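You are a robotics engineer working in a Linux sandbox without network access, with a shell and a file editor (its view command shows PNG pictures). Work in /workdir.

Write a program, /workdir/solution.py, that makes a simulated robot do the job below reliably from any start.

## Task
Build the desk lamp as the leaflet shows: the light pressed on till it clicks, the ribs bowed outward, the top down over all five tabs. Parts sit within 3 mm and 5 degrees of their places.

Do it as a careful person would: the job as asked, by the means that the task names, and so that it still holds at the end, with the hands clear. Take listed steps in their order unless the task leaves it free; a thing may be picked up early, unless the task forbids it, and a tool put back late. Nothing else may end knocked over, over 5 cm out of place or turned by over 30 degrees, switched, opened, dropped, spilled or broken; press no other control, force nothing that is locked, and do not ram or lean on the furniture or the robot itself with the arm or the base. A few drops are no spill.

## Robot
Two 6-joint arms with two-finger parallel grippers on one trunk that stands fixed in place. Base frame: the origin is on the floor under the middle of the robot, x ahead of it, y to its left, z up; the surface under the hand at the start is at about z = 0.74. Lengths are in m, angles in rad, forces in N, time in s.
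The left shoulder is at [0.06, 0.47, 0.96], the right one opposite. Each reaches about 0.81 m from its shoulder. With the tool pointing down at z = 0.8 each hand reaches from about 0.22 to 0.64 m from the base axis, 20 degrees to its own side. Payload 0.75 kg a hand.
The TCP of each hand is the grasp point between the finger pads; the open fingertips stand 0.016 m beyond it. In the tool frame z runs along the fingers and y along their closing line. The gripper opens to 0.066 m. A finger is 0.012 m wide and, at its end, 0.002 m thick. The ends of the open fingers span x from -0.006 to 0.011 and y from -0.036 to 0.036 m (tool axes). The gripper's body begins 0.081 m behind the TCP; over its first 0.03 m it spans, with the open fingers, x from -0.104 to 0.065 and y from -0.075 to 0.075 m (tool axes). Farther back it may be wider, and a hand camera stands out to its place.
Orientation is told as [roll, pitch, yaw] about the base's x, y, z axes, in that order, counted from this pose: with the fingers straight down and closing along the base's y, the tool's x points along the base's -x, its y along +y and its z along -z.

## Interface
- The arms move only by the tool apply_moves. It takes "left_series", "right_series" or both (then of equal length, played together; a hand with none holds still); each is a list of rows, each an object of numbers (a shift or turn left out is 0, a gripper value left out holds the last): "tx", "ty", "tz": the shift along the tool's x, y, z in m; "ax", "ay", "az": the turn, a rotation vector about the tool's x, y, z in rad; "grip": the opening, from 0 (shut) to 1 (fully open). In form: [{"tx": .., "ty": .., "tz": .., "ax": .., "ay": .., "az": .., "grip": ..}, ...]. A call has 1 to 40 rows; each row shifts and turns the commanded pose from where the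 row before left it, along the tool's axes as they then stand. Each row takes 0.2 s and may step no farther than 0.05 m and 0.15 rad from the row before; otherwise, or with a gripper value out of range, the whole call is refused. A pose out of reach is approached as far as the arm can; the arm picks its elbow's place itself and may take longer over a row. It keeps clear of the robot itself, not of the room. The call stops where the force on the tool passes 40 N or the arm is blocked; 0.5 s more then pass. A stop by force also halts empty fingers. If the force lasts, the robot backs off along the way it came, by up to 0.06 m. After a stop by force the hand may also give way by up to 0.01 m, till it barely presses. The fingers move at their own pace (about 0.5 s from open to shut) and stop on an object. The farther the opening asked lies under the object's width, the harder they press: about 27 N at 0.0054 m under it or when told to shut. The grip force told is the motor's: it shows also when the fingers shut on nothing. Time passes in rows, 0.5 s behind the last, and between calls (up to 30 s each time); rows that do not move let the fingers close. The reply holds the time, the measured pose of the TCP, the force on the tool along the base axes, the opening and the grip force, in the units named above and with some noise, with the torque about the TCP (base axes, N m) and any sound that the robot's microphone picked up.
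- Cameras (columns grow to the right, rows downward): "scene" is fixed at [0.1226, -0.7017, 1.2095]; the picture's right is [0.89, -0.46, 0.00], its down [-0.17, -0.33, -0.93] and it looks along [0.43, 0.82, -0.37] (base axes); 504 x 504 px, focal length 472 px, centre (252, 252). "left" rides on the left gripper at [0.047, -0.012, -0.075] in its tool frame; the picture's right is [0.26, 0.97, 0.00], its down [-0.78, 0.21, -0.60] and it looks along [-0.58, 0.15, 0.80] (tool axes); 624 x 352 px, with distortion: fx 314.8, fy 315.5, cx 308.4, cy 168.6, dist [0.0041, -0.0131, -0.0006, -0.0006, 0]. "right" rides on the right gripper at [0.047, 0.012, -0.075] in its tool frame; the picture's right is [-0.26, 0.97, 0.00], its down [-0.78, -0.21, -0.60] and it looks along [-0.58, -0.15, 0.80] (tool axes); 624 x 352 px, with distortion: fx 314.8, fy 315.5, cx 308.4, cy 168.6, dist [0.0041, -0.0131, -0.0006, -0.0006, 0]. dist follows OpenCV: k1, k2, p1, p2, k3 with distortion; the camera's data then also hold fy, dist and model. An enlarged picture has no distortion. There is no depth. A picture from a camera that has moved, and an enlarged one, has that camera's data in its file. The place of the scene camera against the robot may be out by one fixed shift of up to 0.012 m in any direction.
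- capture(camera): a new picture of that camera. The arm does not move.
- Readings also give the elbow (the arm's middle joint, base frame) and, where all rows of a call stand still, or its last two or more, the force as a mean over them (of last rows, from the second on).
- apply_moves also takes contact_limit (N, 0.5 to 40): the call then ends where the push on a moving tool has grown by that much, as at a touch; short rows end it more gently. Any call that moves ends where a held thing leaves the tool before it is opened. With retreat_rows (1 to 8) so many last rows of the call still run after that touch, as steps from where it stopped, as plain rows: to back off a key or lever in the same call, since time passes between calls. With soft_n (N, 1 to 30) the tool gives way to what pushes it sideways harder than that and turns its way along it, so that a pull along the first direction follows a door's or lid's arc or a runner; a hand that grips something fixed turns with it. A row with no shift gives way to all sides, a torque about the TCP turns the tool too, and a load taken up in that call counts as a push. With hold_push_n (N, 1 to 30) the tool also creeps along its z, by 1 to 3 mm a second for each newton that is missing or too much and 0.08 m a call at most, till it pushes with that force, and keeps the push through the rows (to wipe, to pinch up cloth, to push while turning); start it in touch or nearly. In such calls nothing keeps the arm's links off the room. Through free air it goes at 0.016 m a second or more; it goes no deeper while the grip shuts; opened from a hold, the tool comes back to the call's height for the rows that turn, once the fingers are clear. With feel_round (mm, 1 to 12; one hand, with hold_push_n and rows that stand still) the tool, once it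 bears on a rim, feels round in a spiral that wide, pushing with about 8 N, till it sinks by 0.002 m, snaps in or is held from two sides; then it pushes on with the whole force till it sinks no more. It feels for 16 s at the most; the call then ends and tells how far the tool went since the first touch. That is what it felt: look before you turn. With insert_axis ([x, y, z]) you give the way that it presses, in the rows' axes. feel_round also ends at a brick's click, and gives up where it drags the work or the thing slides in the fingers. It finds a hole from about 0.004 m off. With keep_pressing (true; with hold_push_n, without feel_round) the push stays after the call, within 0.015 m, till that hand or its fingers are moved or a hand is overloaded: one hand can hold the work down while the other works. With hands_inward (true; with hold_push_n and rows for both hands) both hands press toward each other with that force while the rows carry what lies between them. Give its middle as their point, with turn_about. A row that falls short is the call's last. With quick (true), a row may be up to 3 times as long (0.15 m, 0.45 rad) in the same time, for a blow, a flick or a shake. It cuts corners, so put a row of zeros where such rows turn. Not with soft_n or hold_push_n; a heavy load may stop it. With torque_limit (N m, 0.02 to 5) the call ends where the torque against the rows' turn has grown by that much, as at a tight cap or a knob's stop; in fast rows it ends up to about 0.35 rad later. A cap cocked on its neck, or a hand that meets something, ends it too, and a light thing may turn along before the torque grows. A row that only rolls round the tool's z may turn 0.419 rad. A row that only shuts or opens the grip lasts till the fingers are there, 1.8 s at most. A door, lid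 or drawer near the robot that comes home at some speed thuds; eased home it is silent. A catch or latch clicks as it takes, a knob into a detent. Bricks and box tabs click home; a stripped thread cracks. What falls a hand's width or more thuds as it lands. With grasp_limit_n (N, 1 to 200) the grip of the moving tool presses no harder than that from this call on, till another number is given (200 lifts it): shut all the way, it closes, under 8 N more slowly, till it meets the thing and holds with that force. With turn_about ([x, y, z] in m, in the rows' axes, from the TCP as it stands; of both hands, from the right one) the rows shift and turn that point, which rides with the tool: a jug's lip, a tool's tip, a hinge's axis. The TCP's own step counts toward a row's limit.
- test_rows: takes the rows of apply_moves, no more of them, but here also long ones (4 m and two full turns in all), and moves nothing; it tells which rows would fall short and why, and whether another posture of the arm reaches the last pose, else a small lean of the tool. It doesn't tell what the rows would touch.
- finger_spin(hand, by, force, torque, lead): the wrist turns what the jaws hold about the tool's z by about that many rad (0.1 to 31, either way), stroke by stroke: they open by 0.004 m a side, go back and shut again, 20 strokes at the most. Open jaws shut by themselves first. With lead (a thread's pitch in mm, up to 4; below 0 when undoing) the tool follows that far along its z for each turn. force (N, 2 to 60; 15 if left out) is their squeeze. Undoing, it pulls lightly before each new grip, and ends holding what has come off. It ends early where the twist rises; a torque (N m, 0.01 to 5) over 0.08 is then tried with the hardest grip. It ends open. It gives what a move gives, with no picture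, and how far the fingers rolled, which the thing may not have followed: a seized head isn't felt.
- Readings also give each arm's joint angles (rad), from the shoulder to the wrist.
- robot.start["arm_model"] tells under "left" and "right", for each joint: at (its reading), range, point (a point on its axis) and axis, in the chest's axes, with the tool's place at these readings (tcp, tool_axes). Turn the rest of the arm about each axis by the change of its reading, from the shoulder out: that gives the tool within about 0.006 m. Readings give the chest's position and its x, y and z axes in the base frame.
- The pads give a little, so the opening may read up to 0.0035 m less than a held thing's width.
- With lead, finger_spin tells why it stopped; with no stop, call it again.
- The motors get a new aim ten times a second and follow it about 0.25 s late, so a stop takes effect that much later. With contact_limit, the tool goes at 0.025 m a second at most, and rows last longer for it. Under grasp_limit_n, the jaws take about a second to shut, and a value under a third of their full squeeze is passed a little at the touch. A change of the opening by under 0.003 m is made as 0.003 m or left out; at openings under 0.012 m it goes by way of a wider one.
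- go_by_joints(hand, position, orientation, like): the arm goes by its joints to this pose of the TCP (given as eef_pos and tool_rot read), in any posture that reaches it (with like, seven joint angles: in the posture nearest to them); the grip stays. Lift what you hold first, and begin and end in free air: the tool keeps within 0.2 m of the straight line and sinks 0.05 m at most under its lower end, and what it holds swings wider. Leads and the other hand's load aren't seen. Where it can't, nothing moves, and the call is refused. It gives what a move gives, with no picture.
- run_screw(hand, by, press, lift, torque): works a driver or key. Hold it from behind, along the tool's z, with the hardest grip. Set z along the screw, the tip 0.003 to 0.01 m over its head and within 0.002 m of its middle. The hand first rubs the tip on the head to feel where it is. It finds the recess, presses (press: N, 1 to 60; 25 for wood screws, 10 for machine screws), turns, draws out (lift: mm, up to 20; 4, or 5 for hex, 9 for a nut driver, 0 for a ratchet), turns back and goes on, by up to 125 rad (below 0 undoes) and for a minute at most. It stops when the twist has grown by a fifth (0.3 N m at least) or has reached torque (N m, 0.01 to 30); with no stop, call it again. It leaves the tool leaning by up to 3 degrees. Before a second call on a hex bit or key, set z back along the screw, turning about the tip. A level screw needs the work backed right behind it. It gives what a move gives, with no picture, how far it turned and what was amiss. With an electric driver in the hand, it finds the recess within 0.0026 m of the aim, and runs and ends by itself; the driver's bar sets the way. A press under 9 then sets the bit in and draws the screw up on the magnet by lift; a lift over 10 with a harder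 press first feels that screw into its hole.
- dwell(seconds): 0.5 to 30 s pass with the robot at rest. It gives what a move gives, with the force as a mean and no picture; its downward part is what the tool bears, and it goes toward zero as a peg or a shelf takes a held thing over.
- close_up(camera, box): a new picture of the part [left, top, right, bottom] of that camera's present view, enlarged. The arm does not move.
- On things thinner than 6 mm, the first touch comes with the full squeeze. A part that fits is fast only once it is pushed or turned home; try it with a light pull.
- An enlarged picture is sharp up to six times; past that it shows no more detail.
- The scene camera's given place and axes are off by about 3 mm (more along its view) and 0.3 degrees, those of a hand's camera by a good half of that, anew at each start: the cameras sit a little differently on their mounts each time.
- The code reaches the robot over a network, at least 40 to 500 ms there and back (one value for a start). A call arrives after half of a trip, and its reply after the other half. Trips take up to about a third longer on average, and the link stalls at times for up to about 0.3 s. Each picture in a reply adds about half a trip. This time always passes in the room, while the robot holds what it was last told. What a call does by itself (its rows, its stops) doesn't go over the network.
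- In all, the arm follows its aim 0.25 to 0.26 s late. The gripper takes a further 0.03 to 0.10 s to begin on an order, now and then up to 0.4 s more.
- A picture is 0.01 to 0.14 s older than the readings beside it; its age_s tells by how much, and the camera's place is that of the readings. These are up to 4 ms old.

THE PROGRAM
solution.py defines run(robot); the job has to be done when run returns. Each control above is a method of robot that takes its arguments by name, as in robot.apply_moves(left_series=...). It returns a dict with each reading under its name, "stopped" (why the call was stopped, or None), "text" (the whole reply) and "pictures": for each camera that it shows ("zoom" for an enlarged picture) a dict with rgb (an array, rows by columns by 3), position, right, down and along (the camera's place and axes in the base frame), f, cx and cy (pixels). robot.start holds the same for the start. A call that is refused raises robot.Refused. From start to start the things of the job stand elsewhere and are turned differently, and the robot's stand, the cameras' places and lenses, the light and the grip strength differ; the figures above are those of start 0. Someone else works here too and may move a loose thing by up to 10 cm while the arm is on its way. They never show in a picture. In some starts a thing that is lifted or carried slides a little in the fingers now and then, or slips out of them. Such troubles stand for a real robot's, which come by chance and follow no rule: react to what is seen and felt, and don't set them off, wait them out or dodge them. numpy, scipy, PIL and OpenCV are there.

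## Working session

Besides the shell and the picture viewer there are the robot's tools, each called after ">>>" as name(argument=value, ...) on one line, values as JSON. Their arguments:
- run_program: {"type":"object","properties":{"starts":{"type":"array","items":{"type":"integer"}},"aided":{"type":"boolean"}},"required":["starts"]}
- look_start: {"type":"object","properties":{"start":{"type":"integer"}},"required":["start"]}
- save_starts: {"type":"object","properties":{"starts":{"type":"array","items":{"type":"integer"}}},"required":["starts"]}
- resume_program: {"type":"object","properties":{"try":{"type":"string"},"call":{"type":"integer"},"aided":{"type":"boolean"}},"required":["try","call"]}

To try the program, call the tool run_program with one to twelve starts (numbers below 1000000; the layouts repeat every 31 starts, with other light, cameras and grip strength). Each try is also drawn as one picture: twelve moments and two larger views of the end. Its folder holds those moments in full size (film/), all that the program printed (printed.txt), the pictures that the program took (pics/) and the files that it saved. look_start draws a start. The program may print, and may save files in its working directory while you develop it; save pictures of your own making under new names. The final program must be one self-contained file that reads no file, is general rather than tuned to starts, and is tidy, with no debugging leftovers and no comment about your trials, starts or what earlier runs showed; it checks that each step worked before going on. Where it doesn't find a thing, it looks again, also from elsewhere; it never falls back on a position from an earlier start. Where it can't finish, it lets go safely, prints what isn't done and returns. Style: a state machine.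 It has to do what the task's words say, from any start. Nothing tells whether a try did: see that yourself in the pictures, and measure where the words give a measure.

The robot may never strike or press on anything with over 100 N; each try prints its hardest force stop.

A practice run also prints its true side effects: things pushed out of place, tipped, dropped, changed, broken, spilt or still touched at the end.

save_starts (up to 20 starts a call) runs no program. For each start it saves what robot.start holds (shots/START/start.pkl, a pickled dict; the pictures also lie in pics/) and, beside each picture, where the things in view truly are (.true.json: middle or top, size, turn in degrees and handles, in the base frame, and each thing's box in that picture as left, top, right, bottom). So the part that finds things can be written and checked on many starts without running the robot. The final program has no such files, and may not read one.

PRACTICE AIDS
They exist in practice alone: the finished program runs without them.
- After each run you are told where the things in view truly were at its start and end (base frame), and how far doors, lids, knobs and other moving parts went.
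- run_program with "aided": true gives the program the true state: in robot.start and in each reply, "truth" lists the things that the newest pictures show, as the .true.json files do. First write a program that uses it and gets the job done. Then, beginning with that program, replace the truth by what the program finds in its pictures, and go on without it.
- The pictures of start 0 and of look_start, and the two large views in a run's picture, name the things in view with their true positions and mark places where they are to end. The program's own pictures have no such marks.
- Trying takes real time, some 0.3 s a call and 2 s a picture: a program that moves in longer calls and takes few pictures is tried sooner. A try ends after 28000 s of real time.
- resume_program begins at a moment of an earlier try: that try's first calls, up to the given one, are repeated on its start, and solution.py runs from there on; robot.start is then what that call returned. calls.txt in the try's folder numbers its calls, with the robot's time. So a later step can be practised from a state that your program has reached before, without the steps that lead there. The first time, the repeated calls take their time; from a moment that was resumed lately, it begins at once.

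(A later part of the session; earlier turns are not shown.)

```bash
cd /workdir/dev; sed -n 330,660p built.py
```

```text
def marking_edges(corners, channel, spacing=2 * MM):
    """The edges of a patch on a face; the channel is higher inside than around it."""
    points, tangents = along_outline(corners, spacing)
    outward = np.cross(tangents, UP)
    return edge_rows(points, tangents, outward, outward, channel, always=True)


def placed_edges(rows, T):
    turned = [rows[:, k:k + 3] @ T[:3, :3].T for k in (3, 6, 9)]
    return np.hstack([carry(T, rows[:, :3])] + turned + [rows[:, 12:]])


def slot_edges(inner, outer, width):
    rows = marking_edges(rectangle(inner, outer, -width / 2, width / 2), np.negative(REDNESS))
    return np.vstack([placed_edges(rows, flat_pose(0, 0, 0, k * FIFTH)) for k in range(5)])


def slot_points(*radii):
    return np.vstack([ring(r, 0, 5) for r in radii])


def spread_over(poses, points):
    return np.einsum("nij,kj->nki", poses[:, :3, :3], points) + poses[:, None, :3, 3]


class Probes:
    """Points of a part and around it, each with what its colour class counts for."""

    def __init__(self, *groups):
        self.points = np.vstack([points for points, *_ in groups])
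        tables = []
        for points, weight, wanted, covering in groups:
            table = np.full(OUTSIDE + 1, -1.0)
            table[[DARK, OUTSIDE, *covering]] = 0
            table[list(wanted)] = 1
            tables.append(np.tile(table * weight / len(points), (len(points), 1)))
        self.table = np.vstack(tables) / sum(weight for _, weight, *_ in groups)

    def score(self, view, poses):
        return self.table[np.arange(len(self.points)), view.classes(spread_over(poses, self.points))].sum(axis=1)


class Part:
    def __init__(self, name, level, radius, height, colour, probes, edges, period=0.0, slots=None, posts=None):
        self.name = name
        self.level = TABLE + level * MM      # height of its origin when it stands on the table
        self.radius, self.height = radius * MM, height * MM
        self.colour, self.probes, self.edges = colour, probes, edges
        self.period, self.slots = period, slots    # the turn after which it looks the same; points in its slots
        self.posts = np.array(posts or [(0, radius)]) * MM      # upright cylinders that hold it, as y and radius
        self.middle = UP * (height / 2 - level) * MM
        self.hull = np.vstack([ring(radius, z - level, 24) for z in (0, height)])


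FIFTH = 2 * np.pi / 5
SLOT_RADIUS = 48 * MM
RIB_BODY, RIB_TAB, RIB_TOP = 115.5 * MM, 15.5 * MM, 127.5 * MM
RIB_PITCH = 46 * MM
UPRIGHT = pose(rot_x(np.pi / 2))


def rib_outline():
    t = np.linspace(0, 1, 13)
    bow = np.c_[15 - 7 * t + 17 * np.sin(np.pi * t ** 0.7), 115.5 * t]
    top = [(2, 115.5), (2, 124.5), (0, 127.5), (-8, 127.5), (-10, 124.5), (-10, 115.5), (-16, 115.5)]
    foot = [(-16, 0), (-12, 0), (-12, -14.5), (-11, -15.5), (11, -15.5), (12, -14.5), (12, 0)]
    outline = np.vstack([bow, top, foot])
    return np.c_[outline, np.full(len(outline), 2.0)] * MM


RIB_EDGES = placed_edges(solid_edges(rib_outline(), 4 * MM, REDNESS), UPRIGHT)
RIB_FINE_EDGES = placed_edges(np.vstack([solid_edges(rib_outline(), 4 * MM, REDNESS, MM)] + [
    row for row in solid_edges(rib_outline(), 4 * MM, REDNESS, 0.15 * MM) if row[5]]), UPRIGHT)
RIB_CORNERS = carry(UPRIGHT, np.vstack([rib_outline(), rib_outline() - 4 * MM * UP]))
RIB_PIECES = [RIB_CORNERS[keep] for keep in (RIB_CORNERS[:, 2] > -MM, (RIB_CORNERS[:, 2] < MM) & (abs(RIB_CORNERS[:, 0]) < 13 * MM))]
RIB_FACE = np.array([(x, 0, z) for x, z in ((-8, 30), (18, 30), (-8, 65), (18, 65), (-8, 100), (8, 100), (-4, 121))]) * MM
RIB_TAB_TOP = np.array([(x, y, 127.5) for x in (-7, -4, -1) for y in (-1.5, 0, 1.5)]) * MM
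RIB_SHOULDER = np.array([(x, y, 115.5) for x in np.linspace(2.3, 7.7, 5) for y in (-1.2, 0, 1.2)]) * MM
RIB_BY_SHOULDER = np.array([(x, y, z) for d in (0.4, 1.4, 2.4) for x, z in ((8 + 0.3 * d, 115.5 - d), (2, 115.5 + d))
                            for y in (-1.2, 0, 1.2)]) * MM
RIB_END = np.array([(9.9, 110.5), (8, 115.5), (2, 115.5), (2, 120), (2, 124.5), (0, 127.5), (-8, 127.5)])
RIB_END_LINES = np.array([np.linspace(a, b, 10)[1:-1] for a, b in chain(
    (((x0, y, z0), (x1, y, z1)) for (x0, z0), (x1, z1) in zip(RIB_END, RIB_END[1:]) for y in (-2, 2)),
    (((x, -2, z), (x, 2, z)) for x, z in RIB_END[[1, 2, 4, 5, 6]]))]) * MM
SLOT = rectangle(-12.2, 12.2, -2.15, 2.15)
SLOT_EDGES = marking_edges(SLOT, DARKNESS, 0.4 * MM)
RIB_SEATS = [flat_pose(0, k * RIB_PITCH, 0) for k in range(-2, 3)]
STANDING = (PLYWOOD, ORANGE, OTHER)

BASE = Part("base", 25, 72, 33, (WALNUT,),
            Probes((ring(65, 0, 24), 3, (WALNUT,), STANDING), (ring(87, -12, 24), 3, (MAT,), STANDING),
                   (ring(4, 8, 6), 1, (YELLOW, ORANGE, WHITE), (PLYWOOD, OTHER))),
            np.vstack([solid_edges(ring(72, 0, 120), 0, REDNESS, bottom=False), slot_edges(36.2, 60.3, 3.9)]),
            FIFTH, slot_points(39, 45, 51, 57))
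TOP_RIM = solid_edges(ring(60, 0, 120), 6 * MM, REDNESS)
TOP = Part("top", 6, 60, 26, (WALNUT,),
           Probes((ring(55, 0, 24), 3, (WALNUT,), STANDING), (ring(67, -3, 24), 3, (MAT,), STANDING),
                  (ring(4, 12, 6), 1, (WALNUT,), ())),
           np.vstack([TOP_RIM, slot_edges(37.8, 50.5, 4.45)]),
           FIFTH, slot_points(40, 44, 48))
PUCK = Part("light", 0, 24.5, 27, (YELLOW,),
            Probes((ring(10, 25, 8), 2, (YELLOW,), ()), (ring(20.5, 22, 12), 1, (WHITE,), (OTHER,)),
                   (ring(37, 12, 12), 1, (MAT,), STANDING + (WALNUT,))),
            np.vstack([marking_edges(ring(16.05, 22.1, 48), YELLOWNESS),
                       turned_edges(((24.5, 0), (24.5, 18.4), (20.8, 22.1)), PALENESS)[48:]]))
TUBE = Part("tube", 0, 28, 111, (ORANGE,),
            Probes((np.vstack([ring(25.5, 111, 12), ring(23, 55, 8), ring(23, 5, 12)]), 2, (ORANGE,), (WALNUT,)),
                   (np.vstack([ring(35, 111, 16), ring(35, 0, 16)]), 2, (MAT,), STANDING + (WALNUT, WHITE))),
            solid_edges(ring(28, 111, 72), 111 * MM, REDNESS))
LYING = UPRIGHT @ pose(None, -TUBE.middle)      # the tube's own frame in that of the fallen tube
FALLEN_TUBE = Part("tube", 28, 62, 56, (ORANGE,),
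                   Probes((carry(LYING, np.vstack([ring(22, z, 8) for z in (6, 39, 72, 105)])), 2, (ORANGE,), (WALNUT,)),
                          (along_outline(rectangle(-42, 42, -74, 74), 14 * MM)[0], 2, (MAT,), STANDING[::2] + (WALNUT, WHITE))),
                   placed_edges(TUBE.edges, LYING), np.pi, posts=[(y, 32) for y in range(-40, 41, 20)])


def block_with(seats):
    """The slotted block with ribs in these seats; its x axis points the way of their bows."""
    groups = [(along_outline(rectangle(-24, 24, -109, 109), 16 * MM)[0], 1, (WALNUT,), STANDING),
              (along_outline(rectangle(-41, 41, -126, 126, -10), 16 * MM)[0], 1, (MAT,), STANDING)]
    groups += [(carry(RIB_SEATS[k], RIB_FACE), 0.2, (PLYWOOD,), (OTHER, ORANGE)) for k in seats]
    rib, slot = RIB_EDGES[RIB_EDGES[:, 2] > MM], marking_edges(SLOT, np.negative(REDNESS))
    edges = [marking_edges(rectangle(-30, 30, -115, 115), REDNESS, 3 * MM)]
    edges += [placed_edges(rib if k in seats else slot, T) for k, T in enumerate(RIB_SEATS)]
    return Part("block", 20, 119, 148 if seats else 20, (WALNUT, PLYWOOD), Probes(*groups), np.vstack(edges),
                2 * np.pi if seats else np.pi, posts=[(y, 39) for y in range(-90, 91, 30)])


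def finger_edges(near_y):
    """The outline of the open fingers' ends as a hand's camera sees it, in the tool's frame."""
    rows = []
    for y, outline in ((near_y, ((-3.4, -10), (-1.2, 15.1), (9.5, 14.6), (15.2, -10))),
                       (-near_y, ((-7.2, -10), (-1.8, 15.9), (8.5, 15.9), (16.4, -10)))):
        corners = np.array([(x * MM, y, z * MM) for x, z in outline])
        for a, b, outward in zip(corners, corners[1:], ((-1, 0, 0), UP, (1, 0, 0))):
            rows.append(edge_rows(np.linspace(a, b, 16)[2:-2], unit(b - a), outward, outward, DARKNESS, always=True))
    return np.vstack(rows)


def rib_silhouette(eye, channel):
    """Those of a rib's edges that have no other part of it before or behind them, as seen from eye."""
    rows = RIB_FINE_EDGES.copy()
    rows[:, 12:15] = channel
    sight = rows[:, :3] + 0.15 * MM * (rows[:, 6:9] + rows[:, 9:12]) - eye
    ways = (np.linspace(-2, 2, 21)[:, None] * MM - eye[1]) / sight[:, 1]
    x, _, z = np.moveaxis(eye + sight * ways[..., None], -1, 0) / MM
    face = cv2.fillPoly(np.zeros((1600, 600), np.uint8), [np.int32(rib_outline()[:, :2] / MM * 10 + 200)], 1)
    return rows[~face[np.int32(z * 10 + 200).clip(0, 1599), np.int32(x * 10 + 200).clip(0, 599)].any(axis=0)]


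def clear_of_ribs(rows, eye, seats):
    """Those of the block's edges that have no other rib before or behind them, as seen from eye."""
    for k in seats:
        y, sight = RIB_SEATS[k][1, 3], rows[:, :3] - eye
        x, _, z = (eye + sight * ((y - eye[1]) / sight[:, 1])[:, None]).T / MM
        rows = rows[(abs(x - 6) > 25) | (abs(z - 65) > 66) | (abs(rows[:, 1] - y) < 3 * MM)]
    return rows


# ---------------------------------------------------------------- finding and measuring

def grid_poses(xs, ys, z, yaws=(0.0,)):
    x, y, yaw = (a.ravel() for a in np.meshgrid(xs, ys, yaws))
    poses = np.tile(np.eye(4), (len(x), 1, 1))
    poses[:, 0, 0] = poses[:, 1, 1] = np.cos(yaw)
    poses[:, 0, 1], poses[:, 1, 0] = -np.sin(yaw), np.sin(yaw)
    poses[:, :3, 3] = np.c_[x, y, np.full(len(x), z)]
    return poses


def best_pose(view, probes, poses):
    """The best-scoring pose; of several that score alike, the middle one."""
    scores = np.concatenate([probes.score(view, poses[k:k + 4000]) for k in range(0, len(poses), 4000)])
    best = poses[scores.argmax()]
    alike = poses[(scores > scores.max() - 0.02) & (norm(poses[:, :3, 3] - best[:3, 3]) < 0.015)]
    alike = alike[alike[:, :3, 0] @ best[:3, 0] > 0.98]
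    return flat_pose(*alike[:, :3, 3].mean(axis=0), yaw_of(alike.mean(axis=0))), scores.max()


def spot(view, part, near=(0.47, 0.15), span=(0.3, 0.62), level=None):
    """Where the part most likely stands upright in this view, and how well it matches (1 at best)."""
    level = part.level if level is None else level
    step = min(part.radius / 6, 8 * MM)
    cells = grid_poses(*(c + np.arange(-s, s + step / 2, step) for c, s in zip(near, span)), level)
    likely = grow(np.isin(view.labels, part.colour), 0.03 * view.focal[0])
    cells = cells[view.read(likely, view.project(cells[:, :3, 3] + UP * 0.01), False)]
    if not len(cells):
        return None, -1.0
    coarse, fine = [0.0], np.zeros(1)
    if part.period and part.slots is None:
        coarse, fine = np.arange(0, part.period, 0.12), np.arange(-4, 5) * 0.02
    T, _ = best_pose(view, part.probes, np.vstack([cells @ flat_pose(0, 0, 0, yaw) for yaw in coarse]))
    shifts = np.linspace(-step, step, 9)
    T, score = best_pose(view, part.probes, grid_poses(T[0, 3] + shifts, T[1, 3] + shifts, level, yaw_of(T) + fine))
    if part.slots is not None:
        shifts = np.arange(-4, 5) * MM
        poses = grid_poses(T[0, 3] + shifts, T[1, 3] + shifts, level, np.arange(0, part.period, 0.025))
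        redness = cv2.GaussianBlur(view.colour @ np.float32(REDNESS), (0, 0), 1.0)
        redness[view.hidden] = usual = np.median(view.read(redness, view.project(carry(T, ring(45))), 0.3))
        T = poses[view.read(redness, view.project(spread_over(poses, part.slots)), usual).sum(axis=1).argmin()]
    return T, score


def find_edges(view, rows, T, reach, hidden):
    """Seeks the model's visible edges across their direction, up to reach pixels off.
    Returns the samples found, their normals and places in the picture, and how many were sought."""
    eye = inverse(T)[:3, 3] - rows[:, :3]
    one, other = (eye * rows[:, 6:9]).sum(axis=1), (eye * rows[:, 9:12]).sum(axis=1)
    shown = (one * other < 0) | (rows[:, 15] > 0)
    rows, outward = rows[shown], (abs(other)[:, None] * rows[:, 6:9] + abs(one)[:, None] * rows[:, 9:12])[shown]
    outward[rows[:, 15] > 0] = rows[rows[:, 15] > 0, 6:9]
    uv = view.pixels(carry(T, rows[:, :3]))
    normals = unit(view.pixels(carry(T, rows[:, :3] + 1e-4 * rows[:, 3:6])) - uv)[:, ::-1] * (1, -1)
    normals *= np.sign(((view.pixels(carry(T, rows[:, :3] + 1e-4 * unit(outward))) - uv) * normals).sum(axis=1))[:, None]
    blur = max(0.8, view.focal[0] / 1200)
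    steps = np.arange(-reach - 2 * blur, reach + 2 * blur + 0.01, 0.5)
    lines = uv[:, None] + steps[:, None] * normals[:, None]
    free = ~view.read(hidden, lines[:, abs(steps) <= 3], True).any(axis=1)
    rows, uv, normals, lines = rows[free], uv[free], normals[free], lines[free]
    if not len(rows):
        return rows, normals, uv, 0
    grid = np.float32(lines - 0.5)
    profiles = cv2.remap(view.colour, grid[..., 0], grid[..., 1], cv2.INTER_LINEAR, borderMode=cv2.BORDER_REPLICATE)
    slopes = -ndimage.gaussian_filter1d((profiles * rows[:, None, 12:15]).sum(axis=2), 2 * blur, order=1, mode="nearest")
    slopes *= 2 * blur * ~view.read(hidden, lines, True)
    peak = (slopes * np.exp(-0.5 * (steps / (1.5 * reach)) ** 2) * (abs(steps) <= reach)).argmax(axis=1)
    a, b, c = (slopes[np.arange(len(peak)), np.clip(peak + k, 0, len(steps) - 1)] for k in (-1, 0, 1))
    offsets = steps[peak] + 0.25 * (a - c) / np.minimum(a - 2 * b + c, -1e-9)
    found = (b > 0.012) & (b >= a) & (b >= c)
    return rows[found], normals[found], (uv + offsets[:, None] * normals)[found], len(rows)


def fit(view, rows, guess, spread, reach=4 * MM, bodies=(), start=None):
    """Fits an edge model's pose. spread is how far it may lie from guess, as shifts and turns in
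    its own axes. Returns the pose, the share of its visible edges that match, and their number."""
    hidden = view.cover(bodies)
    prior = inverse(view.pose) @ guess
    T = prior if start is None else inverse(view.pose) @ start
    scale = view.focal[0] / norm(carry(T, rows[:, :3].mean(axis=0)))
    noise = max(0.7, 0.2 * MM * scale)
    reach = max(reach * scale, 3 * noise)
    for reach in np.r_[reach, np.geomspace(reach, 3 * noise, 5)]:
        found, normals, places, sought = find_edges(view, rows, T, reach, hidden)
        if len(found) < 8:
            return guess, 0.0, 0

        def misses(pose_):
            return ((view.pixels(carry(pose_, found[:, :3])) - places) * normals).sum(axis=1)

        for width in np.geomspace(reach, max(reach / 4, noise), 4):
            miss = misses(T)
            slopes = np.stack([(misses(T @ motion(d)) - miss) * 1e5 for d in np.eye(6) * 1e-5], axis=1)
            weights = 1 / (1 + (miss / width) ** 2) / noise
            system = np.vstack([slopes * weights[:, None], np.diag(1 / np.asarray(spread))])
            T = T @ motion(-np.linalg.lstsq(system, np.r_[miss * weights, difference(prior, T) / spread], rcond=None)[0])
    matched = int((abs(misses(T)) < 1.5 * noise).sum())
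    return view.pose @ T, matched / sought, matched


def fit_rib(view, guess, about, spread, reach, lowest=-1.0):
    """Fits a rib's outline, from that height of it up; spread counts at the point that it turns about."""
    rows = rib_silhouette(carry(inverse(guess), view.pose[:3, 3]), BLONDNESS)
    pivot = pose(None, carry(inverse(guess), about))
    rows = placed_edges(rows[(rows[:, 2] > lowest) & (rows[:, 2] < 0.1)], inverse(pivot))
    T, share, _ = fit(view, rows, guess @ pivot, spread, reach)
    return T @ inverse(pivot), share


def find_shoulder(view, T, slides):
    """A held rib's pose, slid along its length till the steps of its upper end lie on edges of the
    picture, and its shoulder in the shade that the hand casts there; and how well that matches."""
    shifts = np.array([(0, y, z) for z in slides for y in np.arange(-2.4, 2.5, 0.2) * MM])
    shades = np.log(cv2.GaussianBlur(view.colour, (0, 0), 1.0))
    gradient = np.stack(np.gradient(shades, axis=(1, 0)), axis=-1)

    def seen(image, points):
        uv = view.project(carry(T, points + shifts[:, None]))
        column, row = np.moveaxis(np.clip(uv, 0, view.size - 1).astype(int), -1, 0)
        return image[row, column], (uv < view.size - 1).all(axis=(1, 2))

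    shade = seen(shades, RIB_BY_SHOULDER)[0].mean(axis=(1, 2)) - seen(shades, RIB_SHOULDER)[0].mean(axis=(1, 2))
    scores = 2 * shade - abs(shifts[:, 2]) / 0.05
    for line in RIB_END_LINES:
        first, last = view.project(carry(T, line[[0, -1]] - 5 * MM * UP))
        slopes, shown = seen(gradient, line)
        contrast = norm(np.median(slopes @ (unit(last - first)[::-1] * (1, -1)), axis=1))
        scores += shown * (np.tanh(contrast / 0.06) - 0.7)
    return T @ pose(None, shifts[scores.argmax()] * UP), scores.max()


def find_held_rib(view, guess, pads, spread, lowest):
    """A held rib's pose in a whole view. It may have slid far between the pads, down sooner than up."""
    results = []
    for slide in (0, -6, -12, -18, 6):
        T = guess @ pose(None, slide * MM * UP)
        for reach, span in ((8, 3), (5, 3), (3, 2), (2, 2)):
            T, match = find_shoulder(view, T, np.arange(-span, span, 0.2) * MM)
            T, share = fit_rib(view, T, pads, spread, reach * MM, lowest)
        up = (carry(inverse(guess), pads) - carry(inverse(T), pads))[2] / MM
        results.append((match + 5 * share - max(-0.03 * up, 0.4 * (up - 3)), T))
    return max(results, key=lambda result: result[0])[1]


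def shows_tab(view, T):
    """Whether the pale end of a rib that stands about at T shows against the top around it."""
    places = carry(T, RIB_TAB_TOP + np.arange(-10, 11)[:, None, None] * (0, MM, 0))
    across = view.read(view.colour[..., 1], view.project(places), 0.0).mean(axis=1)
    return across[7:14].max() > 1.22 * np.median(across)


# ---------------------------------------------------------------- the arms

class Calibration:
    """Where the hands truly are at given joint readings. Each arm's zero errors, its give under
    load and its camera's seat are learnt from pictures of the lamp base, which lies level."""

    SPREAD = np.r_[np.full(6, 0.03), np.full(3, 0.03), np.full(3, 0.4 * MM), np.full(3, 0.003)]
    NOISE = np.r_[np.full(3, 0.7 * MM), np.full(3, 0.004)]
    AT_ODDS = 25.0

    def __init__(self, mounts):
        self.mounts = mounts
        self.values = {side: np.zeros(len(self.SPREAD)) for side in mounts}
        self.places, self.sightings, self.cost = [], [], 0.0

    def error(self, side, q):
        error = self.values[side][:6].copy()
        error[[1, 2, 4]] += self.values[side][6:9] * levers(q)[[1, 2, 4]]
        return error
```

```bash
cd /workdir/dev; sed -n 660,1140p built.py
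```

```text
        return error

    def tool(self, side, q):
        return forward(SHOULDER[side], q + self.error(side, q))

    def camera(self, side, q):
        return self.tool(side, q) @ motion(self.values[side][9:]) @ self.mounts[side]

    def joints(self, side, T, near=None):
        """The joint readings at which the tool truly stands at T."""
        q = backward(SHOULDER[side], T, near)
        return q - self.error(side, q - self.error(side, q))

    def base_moved(self):
        if self.places and self.places[-1] is not None:
            self.places.append(None)

    def learn(self, side, q, seen):
        """Takes in the base's pose as this arm's camera saw it; returns its pose on the table.
        A sighting that is at odds with those before it means that the base has been moved."""
        base = self.camera(side, q) @ seen
        fresh = not self.places or self.places[-1] is None
        if fresh:
            self.places[-1:] = [np.r_[base[:2, 3], yaw_of(base)]]
        turns = round((self.places[-1][2] - yaw_of(base)) / FIFTH)
        self.sightings.append((side, q, seen @ flat_pose(0, 0, 0, turns * FIFTH), len(self.places) - 1))
        n = len(self.SPREAD)

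        def misses(x):
            self.values = {"left": x[:n], "right": x[n:2 * n]}
            self.places = list(x[2 * n:].reshape(-1, 3))
            rows = [difference(self.place(k), self.camera(side_, q_) @ seen_) / self.NOISE
                    for side_, q_, seen_, k in self.sightings]
            return np.concatenate([x[:2 * n] / np.tile(self.SPREAD, 2)] + rows)

        start = np.concatenate([self.values["left"], self.values["right"]] + self.places)
        solved = least_squares(misses, start, x_scale=0.01, loss="soft_l1", f_scale=3.0, ftol=1e-3, max_nfev=8)
        if solved.cost > self.cost + self.AT_ODDS and not fresh:
            misses(start)
            self.sightings.pop()
            self.base_moved()
            return self.learn(side, q, seen)
        misses(solved.x)
        self.cost = solved.cost
        return self.place(-1)

    def looks(self, side, here=False):
        """How often this arm has seen the base: in all, or where it stands now."""
        return sum(seer == side and (not here or k == len(self.places) - 1) for seer, _, _, k in self.sightings)

    def place(self, k):
        x, y, yaw = self.places[k]
        return flat_pose(x, y, BASE.level, yaw)


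def read_pose(reply, side):
    return pose(Rotation.from_euler("xyz", reply[side + "_tool_rot"]).as_matrix() @ DOWNWARD, reply[side + "_eef_pos"])


def camera_mount(start, side):
    """Where a hand's camera sits on the tool, set right by where it sees the fingertips."""
    data = start["pictures"][side]
    view = View(data, inverse(read_pose(start, side)) @ camera_pose(data), USUAL_MAT)
    view.hidden[:] = False
    fingers = finger_edges(np.copysign(Arm.OPENING / 2, view.pose[1, 3]))
    tool, share, _ = fit(view, fingers, np.eye(4), np.repeat([2 * MM, 0.002], 3), 5 * MM)
    return inverse(tool) @ view.pose if share > 0.6 else view.pose


def eased(n):
    """n fractions of a way that begin and end gently."""
    steps = np.minimum(1, np.minimum(np.arange(1, n + 1) / 2, np.arange(n, 0, -1) / 3))
    return np.cumsum(steps) / steps.sum()


class Arm:
    """Moves one hand to true poses, making up for the sag and the friction of its soft joints."""

    SAG = np.array([0.0, 0.05, 0.03, 0.0, 0.0, 0.0])
    FRICTION = np.array([0.0045, 0.013, 0.0105, 0.005, 0.006, 0.008])
    STIFFNESS = np.array([95.0, 165.0, 245.0, 48.0, 79.0, 15.0])
    SHAKE = (1.3, -1.15, 1.0, -0.85, 0.7, -0.55, 0.0)
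    OPENING = 0.066

    def __init__(self, robot, side, calibration):
        self.robot, self.side, self.calibration = robot, side, calibration
        self.shoulder = SHOULDER[side]
        self.take(robot.start)
        self.command, self.goal = read_pose(robot.start, side), self.q
        self.trim, self.adrift = np.zeros(6), True
        self.lens = {key: value for key, value in robot.start["pictures"][side].items() if key != "rgb"}
        self.mat = USUAL_MAT

    def take(self, reply):
        """Takes in a reply; the finely told position of the tool sharpens the coarsely told angles."""
        self.reply, self.width = reply, reply[self.side + "_grip_width"]
        q = np.delete(reply[self.side + "_joint angles"], 2) * JOINT_SIGNS[self.side]
        near, told = forward(self.shoulder, q), read_pose(reply, self.side)
        weights = np.repeat([20.0, 1.0], 3)
        miss = np.r_[told[:3, 3] - near[:3, 3], rotvec(told[:3, :3] @ near[:3, :3].T)] * weights
        system = np.vstack([jacobian(self.shoulder, q, near[:3, 3]) * weights[:, None], np.eye(6)])
        self.q = q + np.linalg.lstsq(system, np.r_[miss, np.zeros(6)], rcond=None)[0]

    @property
    def tool(self):
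        return self.calibration.tool(self.side, self.q)

    def aim(self, q):
        """The joint command that leaves the arm at q."""
        return q - self.SAG * levers(q) + self.trim

    def give(self, force, point):
        """How far the joint commands must lead for the tool to push with this force at this point."""
        return jacobian(self.shoulder, self.q, point)[:3].T @ force / self.STIFFNESS

    def send(self, commands, opening=None, **options):
        """Plays joint commands, one for each row; returns why the call stopped, if it did."""
        rows = []
        for command in commands:
            for target in between(self.command, forward(self.shoulder, command), 0.048, 0.145):
                rows.append(dict(zip(("tx", "ty", "tz", "ax", "ay", "az"), difference(self.command, target).tolist())))
                self.command = target
        if opening is not None:
            rows[0]["grip"] = min(1.0, opening / self.OPENING)
        return self.play(rows, **options)

    def play(self, rows, **options):
        for k in range(0, len(rows), 40):
            self.take(self.robot.apply_moves(**{self.side + "_series": rows[k:k + 40]}, **options))
            stop = self.halted()
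            if stop:
                return stop
        return None

    def halted(self):
        """Why the last call stopped short, if it did; the arm then goes on from where it stands."""
        stop = self.reply["stopped"] or ("out of reach" if "out of reach" in self.reply["text"] else None)
        if stop:
            self.adrift, self.goal = True, self.q
            self.command = forward(self.shoulder, self.aim(self.q))
        return stop

    def insist(self, stop):
        if stop:
            raise Trouble(f"the {self.side} arm fell short: {stop}")

    def swing(self, q):
        """Goes by the joints, through free air; the robot's command then agrees with the one kept here."""
        command = forward(self.shoulder, self.aim(q))
        angles = Rotation.from_matrix(command[:3, :3] @ DOWNWARD).as_euler("xyz")
        like = np.insert(self.aim(q) * JOINT_SIGNS[self.side], 2, 0.0)
        self.take(self.robot.go_by_joints(hand=self.side, position=command[:3, 3].tolist(),
                                          orientation=angles.tolist(), like=like.tolist()))
        self.goal, self.command, self.adrift = q, command, False
        self.insist(self.halted())

    def anchor(self):
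        if self.adrift:
            self.swing(self.goal)

    @property
    def target(self):
        return self.calibration.tool(self.side, self.goal)

    def leg(self, q, B, speed, spin=0.0):
        """Joint readings along the straight line from q to B, with this further turn about the upright."""
        A, way = self.calibration.tool(self.side, q), [q]
        shift, turn = B[:3, 3] - A[:3, 3], rotvec(B[:3, :3] @ A[:3, :3].T)
        for s in eased(int(max(norm(shift) / (0.2 * speed), norm(turn + spin * UP) / 0.125)) + 3):
            T = pose(rot_z(spin * s) @ rot(turn * s) @ A[:3, :3], A[:3, 3] + s * shift)
            way.append(self.calibration.joints(self.side, T, way[-1]))
        return np.array(way)

    def way(self, targets, speed):
        """Joint readings along straight lines through the targets; the hand never rolls through its stop."""
        way = self.goal[None]
        for B in targets:
            leg = self.leg(way[-1], B, speed)
            jump = max(np.diff(leg[:, 5]), key=abs)
            if abs(jump) > 1.7 * np.pi:
                leg = self.leg(way[-1], B, speed, -np.copysign(2 * np.pi, jump))
            way = np.vstack([way, leg[1:]])
        return way

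    def glide(self, *targets, speed=0.17, opening=None, **options):
        """Moves through the targets; returns why it stopped short, if it did."""
        way = self.way(targets, speed)
        drag = self.FRICTION * np.tanh(np.diff(way, axis=0) / 0.0003)
        commands = [self.aim(q) + d for q, d in zip(way[1:], drag)]
        self.goal = way[-1]
        return self.send(commands + [commands[-1], self.aim(self.goal)], opening, **options)

    def move(self, *targets, **options):
        self.insist(self.glide(*targets, **options))

    def go(self, T):
        """Moves through free air: straight, or by the joints where the wrist would have to whirl."""
        if abs(self.way([T], 0.1)[:, 4]).min() > 0.12:
            self.move(T)
        else:
            self.swing(self.calibration.joints(self.side, T, self.goal))

    def creep(self, targets, speed=0.05):
        """Goes on through targets that lie in a line; each step makes up for what the one before missed."""
        trim = self.trim
        try:
            for T in targets:
                self.move(T, speed=speed)
                self.trim = self.trim + np.clip(self.goal - self.q, -0.01, 0.01)
        finally:
            self.trim = trim

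    def settle(self, T, within=1.0 * MM, tries=3):
        """Shakes the joints into the middle of their friction till the tool stands at T."""
        self.goal = self.calibration.joints(self.side, T, self.goal)
        for _ in range(tries):
            self.insist(self.send([self.aim(self.goal) + size * self.FRICTION for size in self.SHAKE]))
            self.trim += 0.5 * np.clip(self.goal - self.q, -0.01, 0.01) * (self.SAG > 0)
            miss = difference(T, self.tool)
            if norm(miss[:2]) < within and abs(miss[2]) < 2 * within and norm(miss[3:]) < 6 * within:
                break

    def relax(self):
        """Stops pressing: the command goes to where the arm stands."""
        self.goal = self.q
        self.send([self.aim(self.q)] * 2)

    def grip(self, opening, force=None):
        options = {} if force is None else {"grasp_limit_n": force}
        self.play([{"grip": min(1.0, opening / self.OPENING)}], **options)
        return self.width

    def look(self, centre=None, radius=None):
        """A picture of the hand's camera: all of it, or enlarged around a ball."""
        if centre is None:
            data = self.robot.capture(camera=self.side)["pictures"][self.side]
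        else:
            x, y, z = carry(inverse(self.calibration.camera(self.side, self.q)), centre)
            f, size = self.lens["f"], np.array([624, 352])
            half = np.clip(f * radius * norm([x, y, z]) / z ** 2, 30, 175) * size / size[1]
            middle = np.clip([self.lens["cx"] + f * x / z, self.lens["cy"] + f * y / z], half, size - half)
            box = np.r_[middle - half, middle + half].round().astype(int).tolist()
            data = self.robot.close_up(camera=self.side, box=box)["pictures"]["zoom"]
        mat = mat_colour(data["rgb"])
        self.mat = self.mat if mat is None else mat
        view = View(data, self.calibration.camera(self.side, self.q), self.mat)
        view.side, view.q = self.side, self.q
        return view


class Load:
    """A part that a hand has taken: where it stood, and how it sits in the fingers."""

    def __init__(self, arm, name, origin, hull):
        self.arm, self.name, self.origin, self.hull = arm, name, origin, hull
        self.held, self.width = inverse(arm.tool) @ origin, arm.width

    @property
    def pose(self):
        return self.arm.tool @ self.held

    def slipped(self):
        return self.arm.width < 0.5 * self.width or "left the tool" in (self.arm.reply["stopped"] or "")

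    def check(self):
        if self.slipped():
            raise Trouble(f"the {self.name} slipped out of the fingers")


# ---------------------------------------------------------------- room and reach

TIP = np.array([3.0, 0.0, 16.0]) * MM      # the middle between the fingertips, in the tool's frame
PINCH = {"base": (16 * MM, 0.5 * MM), "top": (34 * MM, 4 * MM),      # width and height at which a part is taken
         "light": (49 * MM, 6 * MM), "tube": (56 * MM, 88 * MM)}
RIB_GRASP = pose(np.diag([1.0, -1.0, -1.0]), np.array([6.0, 0.0, 74.0]) * MM)
PADS = np.array([3.0, 0.0, 8.0]) * MM      # where the fingers bear on a rib
OVER_BLOCK = 0.07
LEAFLET_FOOT, LEAFLET_SLOPE, LEAFLET_TOP = 0.61, 0.3, 1.01


def hand_points(opening):
    """Points on the outside of the gripper, in the tool's frame."""
    half = opening / MM / 2
    fingers = [(3 - s / 22 + i * (5 + s / 3), j * (half + out), 16 - s) for s in (0, 22, 44, 66)
               for i in (-1, 1) for j in (-1, 1) for out in (0.07 * s, 2 + 0.37 * s)]
    rail = [(x, y, z) for x, z in ((-16, -75), (22, -75), (-36, -95), (30, -95)) for y in range(-76, 77, 38)]
    camera = [(x, y, z) for x, z in ((45, -73), (65, -80)) for y in (-30, 0, 30)]
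    bracket = [(x, y, z) for x, z in ((-40, -85), (-70, -108), (-102, -95), (-118, -118)) for y in (-22, 22)]
    return np.vstack([np.array(fingers + rail + camera + bracket) * MM, ring(48, -150, 8), ring(48, -200, 8)])


def posts(part, T):
    """The room that a part takes, as upright cylinders: x, y, radius and the height of the top."""
    return np.array([(*(T[:2, 3] + y * T[:2, 1]), radius, T[2, 3] - part.level + TABLE + part.height) for y, radius in part.posts])


def through(stops):
    return stops[:1] + [T for pair in zip(stops, stops[1:]) for T in between(*pair)]


def swept(part, A, B):
    return np.vstack([posts(part, T) for T in through([A, B])])


def gap(one, other):
    if not len(one) or not len(other):
        return 1.0
    return (norm(one[:, None, :2] - other[None, :, :2]) - one[:, None, 2] - other[None, :, 2]).min()


def apart(points, obstacles):
    """How far these points stay from the obstacles and above the table."""
    aside = norm(points[:, None, :2] - obstacles[None, :, :2]) - obstacles[:, 2]
    above = points[:, None, 2] - obstacles[:, 3]
    distances = np.hypot(np.maximum(aside, 0), np.maximum(above, 0)) + np.minimum(np.maximum(aside, above), 0)
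    return min(distances.min(initial=1.0), points[:, 2].min() - TABLE)


def clearance(T, opening, obstacles, wall):
    """How far the gripper at T stays from the obstacles, the table and the leaflet behind them."""
    points = carry(T, hand_points(opening))
    before = np.maximum(wall + LEAFLET_SLOPE * (points[:, 2] - TABLE) - points[:, 0], points[:, 2] - LEAFLET_TOP)
    points[:32, 2] = np.maximum(points[:32, 2], TABLE + 0.015)
    return min(apart(points, obstacles), before.min() + 0.01)


def backed(T, by):
    return T @ pose(None, (0, 0, -by))


def raised(side, T, z):
    """T at that height or above, drawn toward the shoulder as far as the arm needs."""
    T = shifted(T, UP * max(0.0, z - T[2, 3]))
    wrist = T[:3, 3] - T[:3, 2] * HAND - SHOULDER[side]
    excess = norm(wrist[:2]) - np.sqrt((WRIST_REACH - MM) ** 2 - wrist[2] ** 2)
    return shifted(T, -max(0.0, excess) * unit(wrist * (1, 1, 0)))


def pinch(side, part, T, turn, lean):
    """The tool pose that takes a round part, turned from the arm's own direction and leaning outward."""
    R = tool_axes(bearing(side, T[:3, 3]) + turn, lean)
    return pose(R, T[:3, 3] + UP * (PINCH[part.name][1] + 5 * MM * np.sin(lean)) - R @ TIP)


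def opening_for(part):
    return min(Arm.OPENING, PINCH[part.name][0] + 0.024)


def pinch_serves(side, part, places, turn, lean, obstacles, least):
    """Whether this grasp can take the part at its first place and bring it to the others."""
    first = pinch(side, part, places[0], turn, lean)
    grasps = [T @ inverse(places[0]) @ first for T in places]
    way = through([backed(first, 0.08), first, grasps[-1]])
    if not reaches(side, *way) or not all(reaches(side, shifted(T, 0.05 * UP)) for T in grasps):
        return False
    wall = max(LEAFLET_FOOT, places[0][0, 3] + part.radius)
    return all(clearance(backed(T, by), opening_for(part), obstacles, wall) > least
               for T in grasps for by in (0, 0.04, 0.08))


def choose_pinch(side, part, places, obstacles, leans=(0.0, 0.3, 0.5, 0.65, 0.8, 0.95)):
    """The most upright grasp, as turn and lean, that serves at all these places of the part."""
    for least in (0.012, 0.004):
        for lean in leans:
            for turn in (0, 0.3, -0.3, 0.45, -0.45, 0.6, -0.6, 0.9, -0.9, 1.3, -1.3, 1.7, -1.7):
                if pinch_serves(side, part, places, turn, lean, obstacles, least):
                    return turn, lean
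    return None


def free_places(part, T, keep_out, later):
    """Places for a loose part, the nearest first, where the left hand can take it straight from above."""
    places = grid_poses(np.arange(0.28, 0.56, 0.025), np.arange(-0.05, 0.62, 0.025), part.level)
    for place in places[np.argsort(norm(places[:, :3, 3] - T[:3, 3]))]:
        if (0.29 < norm(place[:2, 3] - SHOULDER["left"][:2]) < 0.545 and place[0, 3] - part.radius > 0.25
                and gap(posts(part, place), keep_out) > 0.025 and choose_pinch("left", part, [place], later, (0.0,))):
            yield place


def facing(side, T, place):
    """The place, turned so that a part brought there from T faces the arm as it did."""
    return place @ flat_pose(0, 0, 0, yaw_of(T) + bearing(side, place[:3, 3]) - bearing(side, T[:3, 3]))


def plan_shift(part, T, obstacles, keep_out, later):
    """Which arm brings a loose part to which free place, with which grasp; None if neither can."""
    for side in ("left", "right"):
        if choose_pinch(side, part, [T], obstacles):
            for place, _ in zip(free_places(part, T, keep_out, later), range(40)):
                grasp = choose_pinch(side, part, [T, facing(side, T, place)], obstacles)
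                if grasp:
                    return side, facing(side, T, place), grasp
    return None


def tube_grasp(lean, roll, way):
    """A grasp across the fallen tube near its end, in its frame: the fingers lean along it and are rolled round it."""
    R = rot_y(roll) @ tool_axes(way * np.pi / 2, way * lean)
    return pose(R, (0, -0.033, 0) - R @ PADS)


def plan_righting(T, obstacles):
    """Which arm takes the fallen tube with which grasp, and where it stands it up; None if neither can."""
    wall = max(LEAFLET_FOOT, carry(T @ LYING, TUBE.hull)[:, 0].max())
    places = [place for place, _ in zip(free_places(TUBE, T, obstacles, obstacles), range(30))][::5]
    for least, lean, roll, side, end, way in product((0.012, 0.006), (0.8, 0.95, 0.6, 0.4, 0.2, 0.0), (0.0, 0.3, -0.3, 0.5, -0.5),
                                                     SHOULDER, (0.0, np.pi), (1, -1)):
        lying, grasp = T @ flat_pose(0, 0, 0, end), tube_grasp(lean, roll, way)
        first = lying @ grasp
        if not reaches(side, first) or min(clearance(backed(first, by), Arm.OPENING, obstacles, wall) for by in (0, 0.04, 0.08)) < least:
            continue
        for place, turn in product(places, (0, 0.5, -0.5, 1, -1, 1.5, -1.5, 2, -2, 2.5, -2.5, 3)):
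            place = place @ flat_pose(0, 0, 0, yaw_of(lying) + turn)
            last = place @ inverse(LYING) @ grasp
            stops = [backed(first, 0.08), first, raised(side, first, 0.92), raised(side, last, 0.92), last, backed(last, 0.09)]
            if (reaches(side, last) and min(clearance(B, Arm.OPENING, obstacles, LEAFLET_FOOT) for B in stops[-2:]) > least
                    and reaches(side, *through(stops), bend=0.3)):
                return side, lying, grasp, place
    return None


def block_grasp(T, lean, height=0.0):
    """The right hand takes the block across its width at its right end, leaning away from the ribs.
    With a height, the pose on the way down to that grasp."""
    along = T[:3, 1] * np.sign(T[1, 1])
    R = tool_axes(np.arctan2(along[1], along[0]), lean)
    return pose(R, T[:3, 3] - (0.097 + 0.4 * height) * along + (height - 0.010) * UP - R @ TIP)


def block_posture(A, B, bends=(0.35, 0.2, 0.13), spare=0.0, empty=False):
    """The right hand's lean, and whether its wrist is flipped, to slide the block from A to B with the
    wrist well bent; None if the arm cannot do it."""
    for bend, lean, flip in product(bends, (0.8, 0.93, 0.67) + (0.5,) * empty, (False, True)):
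        stops = [block_grasp(A, lean, OVER_BLOCK), block_grasp(A, lean), block_grasp(B, lean), block_grasp(B, lean, OVER_BLOCK)]
        if reaches("right", *through(stops), spare=spare, flip=flip, bend=bend):
            return lean, flip
    return None


def slot_pose(base, k):
    """Where the k-th rib stands in the base."""
    return base @ flat_pose(0, 0, 0, k * FIFTH) @ flat_pose(SLOT_RADIUS, 0, 0)


def slots_in_reach(base, spare=0.0):
    grasps = [slot_pose(base, k) @ RIB_GRASP for k in range(5)]
    return all(reaches("left", shifted(T, by * UP) @ flat_pose(0, 0, 0, roll), spare=spare)
               for T in grasps for by in (0, 0.16) for roll in (-0.06, 0.06))


def ribs_in_reach(block, seats, spare=0.0):
    return all(reaches("left", shifted(block @ RIB_SEATS[k] @ RIB_GRASP, 0.05 * UP), spare=spare) for k in seats)


def block_goal(block, seats, obstacles):
    """The nearest place for the block from which the left hand can take every rib."""
    part, yaw = block_with(()), yaw_of(block)
    places = grid_poses(np.arange(0.29, 0.46, 0.02), np.arange(-0.02, 0.2, 0.02), part.level, yaw + np.arange(-2, 3) * 0.2)
    costs = norm(places[:, :3, 3] - block[:3, 3]) + 0.15 * norm(places[:, :3, 0] - block[:3, 0])
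    for T in places[np.argsort(costs)]:
        if (ribs_in_reach(T, seats, 0.018) and posts(part, T)[:, 0].min() > 0.275
                and gap(swept(part, block, T), obstacles) > 0.012
                and block_posture(T, T, (0.22,), 0.012) and block_posture(block, T, (0.22,))):
            return T
    return None


def steps_aside(base, obstacles):
    """Places near by to which the base can be slid without brushing past anything, the roomiest first."""
    least = min(0.015, gap(posts(BASE, base), obstacles) - MM)
    places = [shifted(base, step) for step in chain(ring(45), ring(90))]
    places = [T for T in places if 0.3 < T[0, 3] < LEAFLET_FOOT and gap(swept(BASE, base, T), obstacles) > least]
    return sorted(places, key=lambda T: 2 * norm(T[:3, 3] - SHOULDER["left"]) - min(0.05, gap(posts(BASE, T), obstacles)) * 5)


def base_goal(base, lane, block, loose):
    """Where to build: within easy reach of the left arm, clear of the block's lane, and with as
    little as may be in the way. The base is turned so that no slot needs the wrist's blind angle."""
    best, least = None, np.inf
    for T in grid_poses(np.arange(0.30, 0.53, 0.02), np.arange(0.14, 0.5, 0.02), BASE.level):
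        distance = norm(T[:2, 3] - SHOULDER["left"][:2])
```

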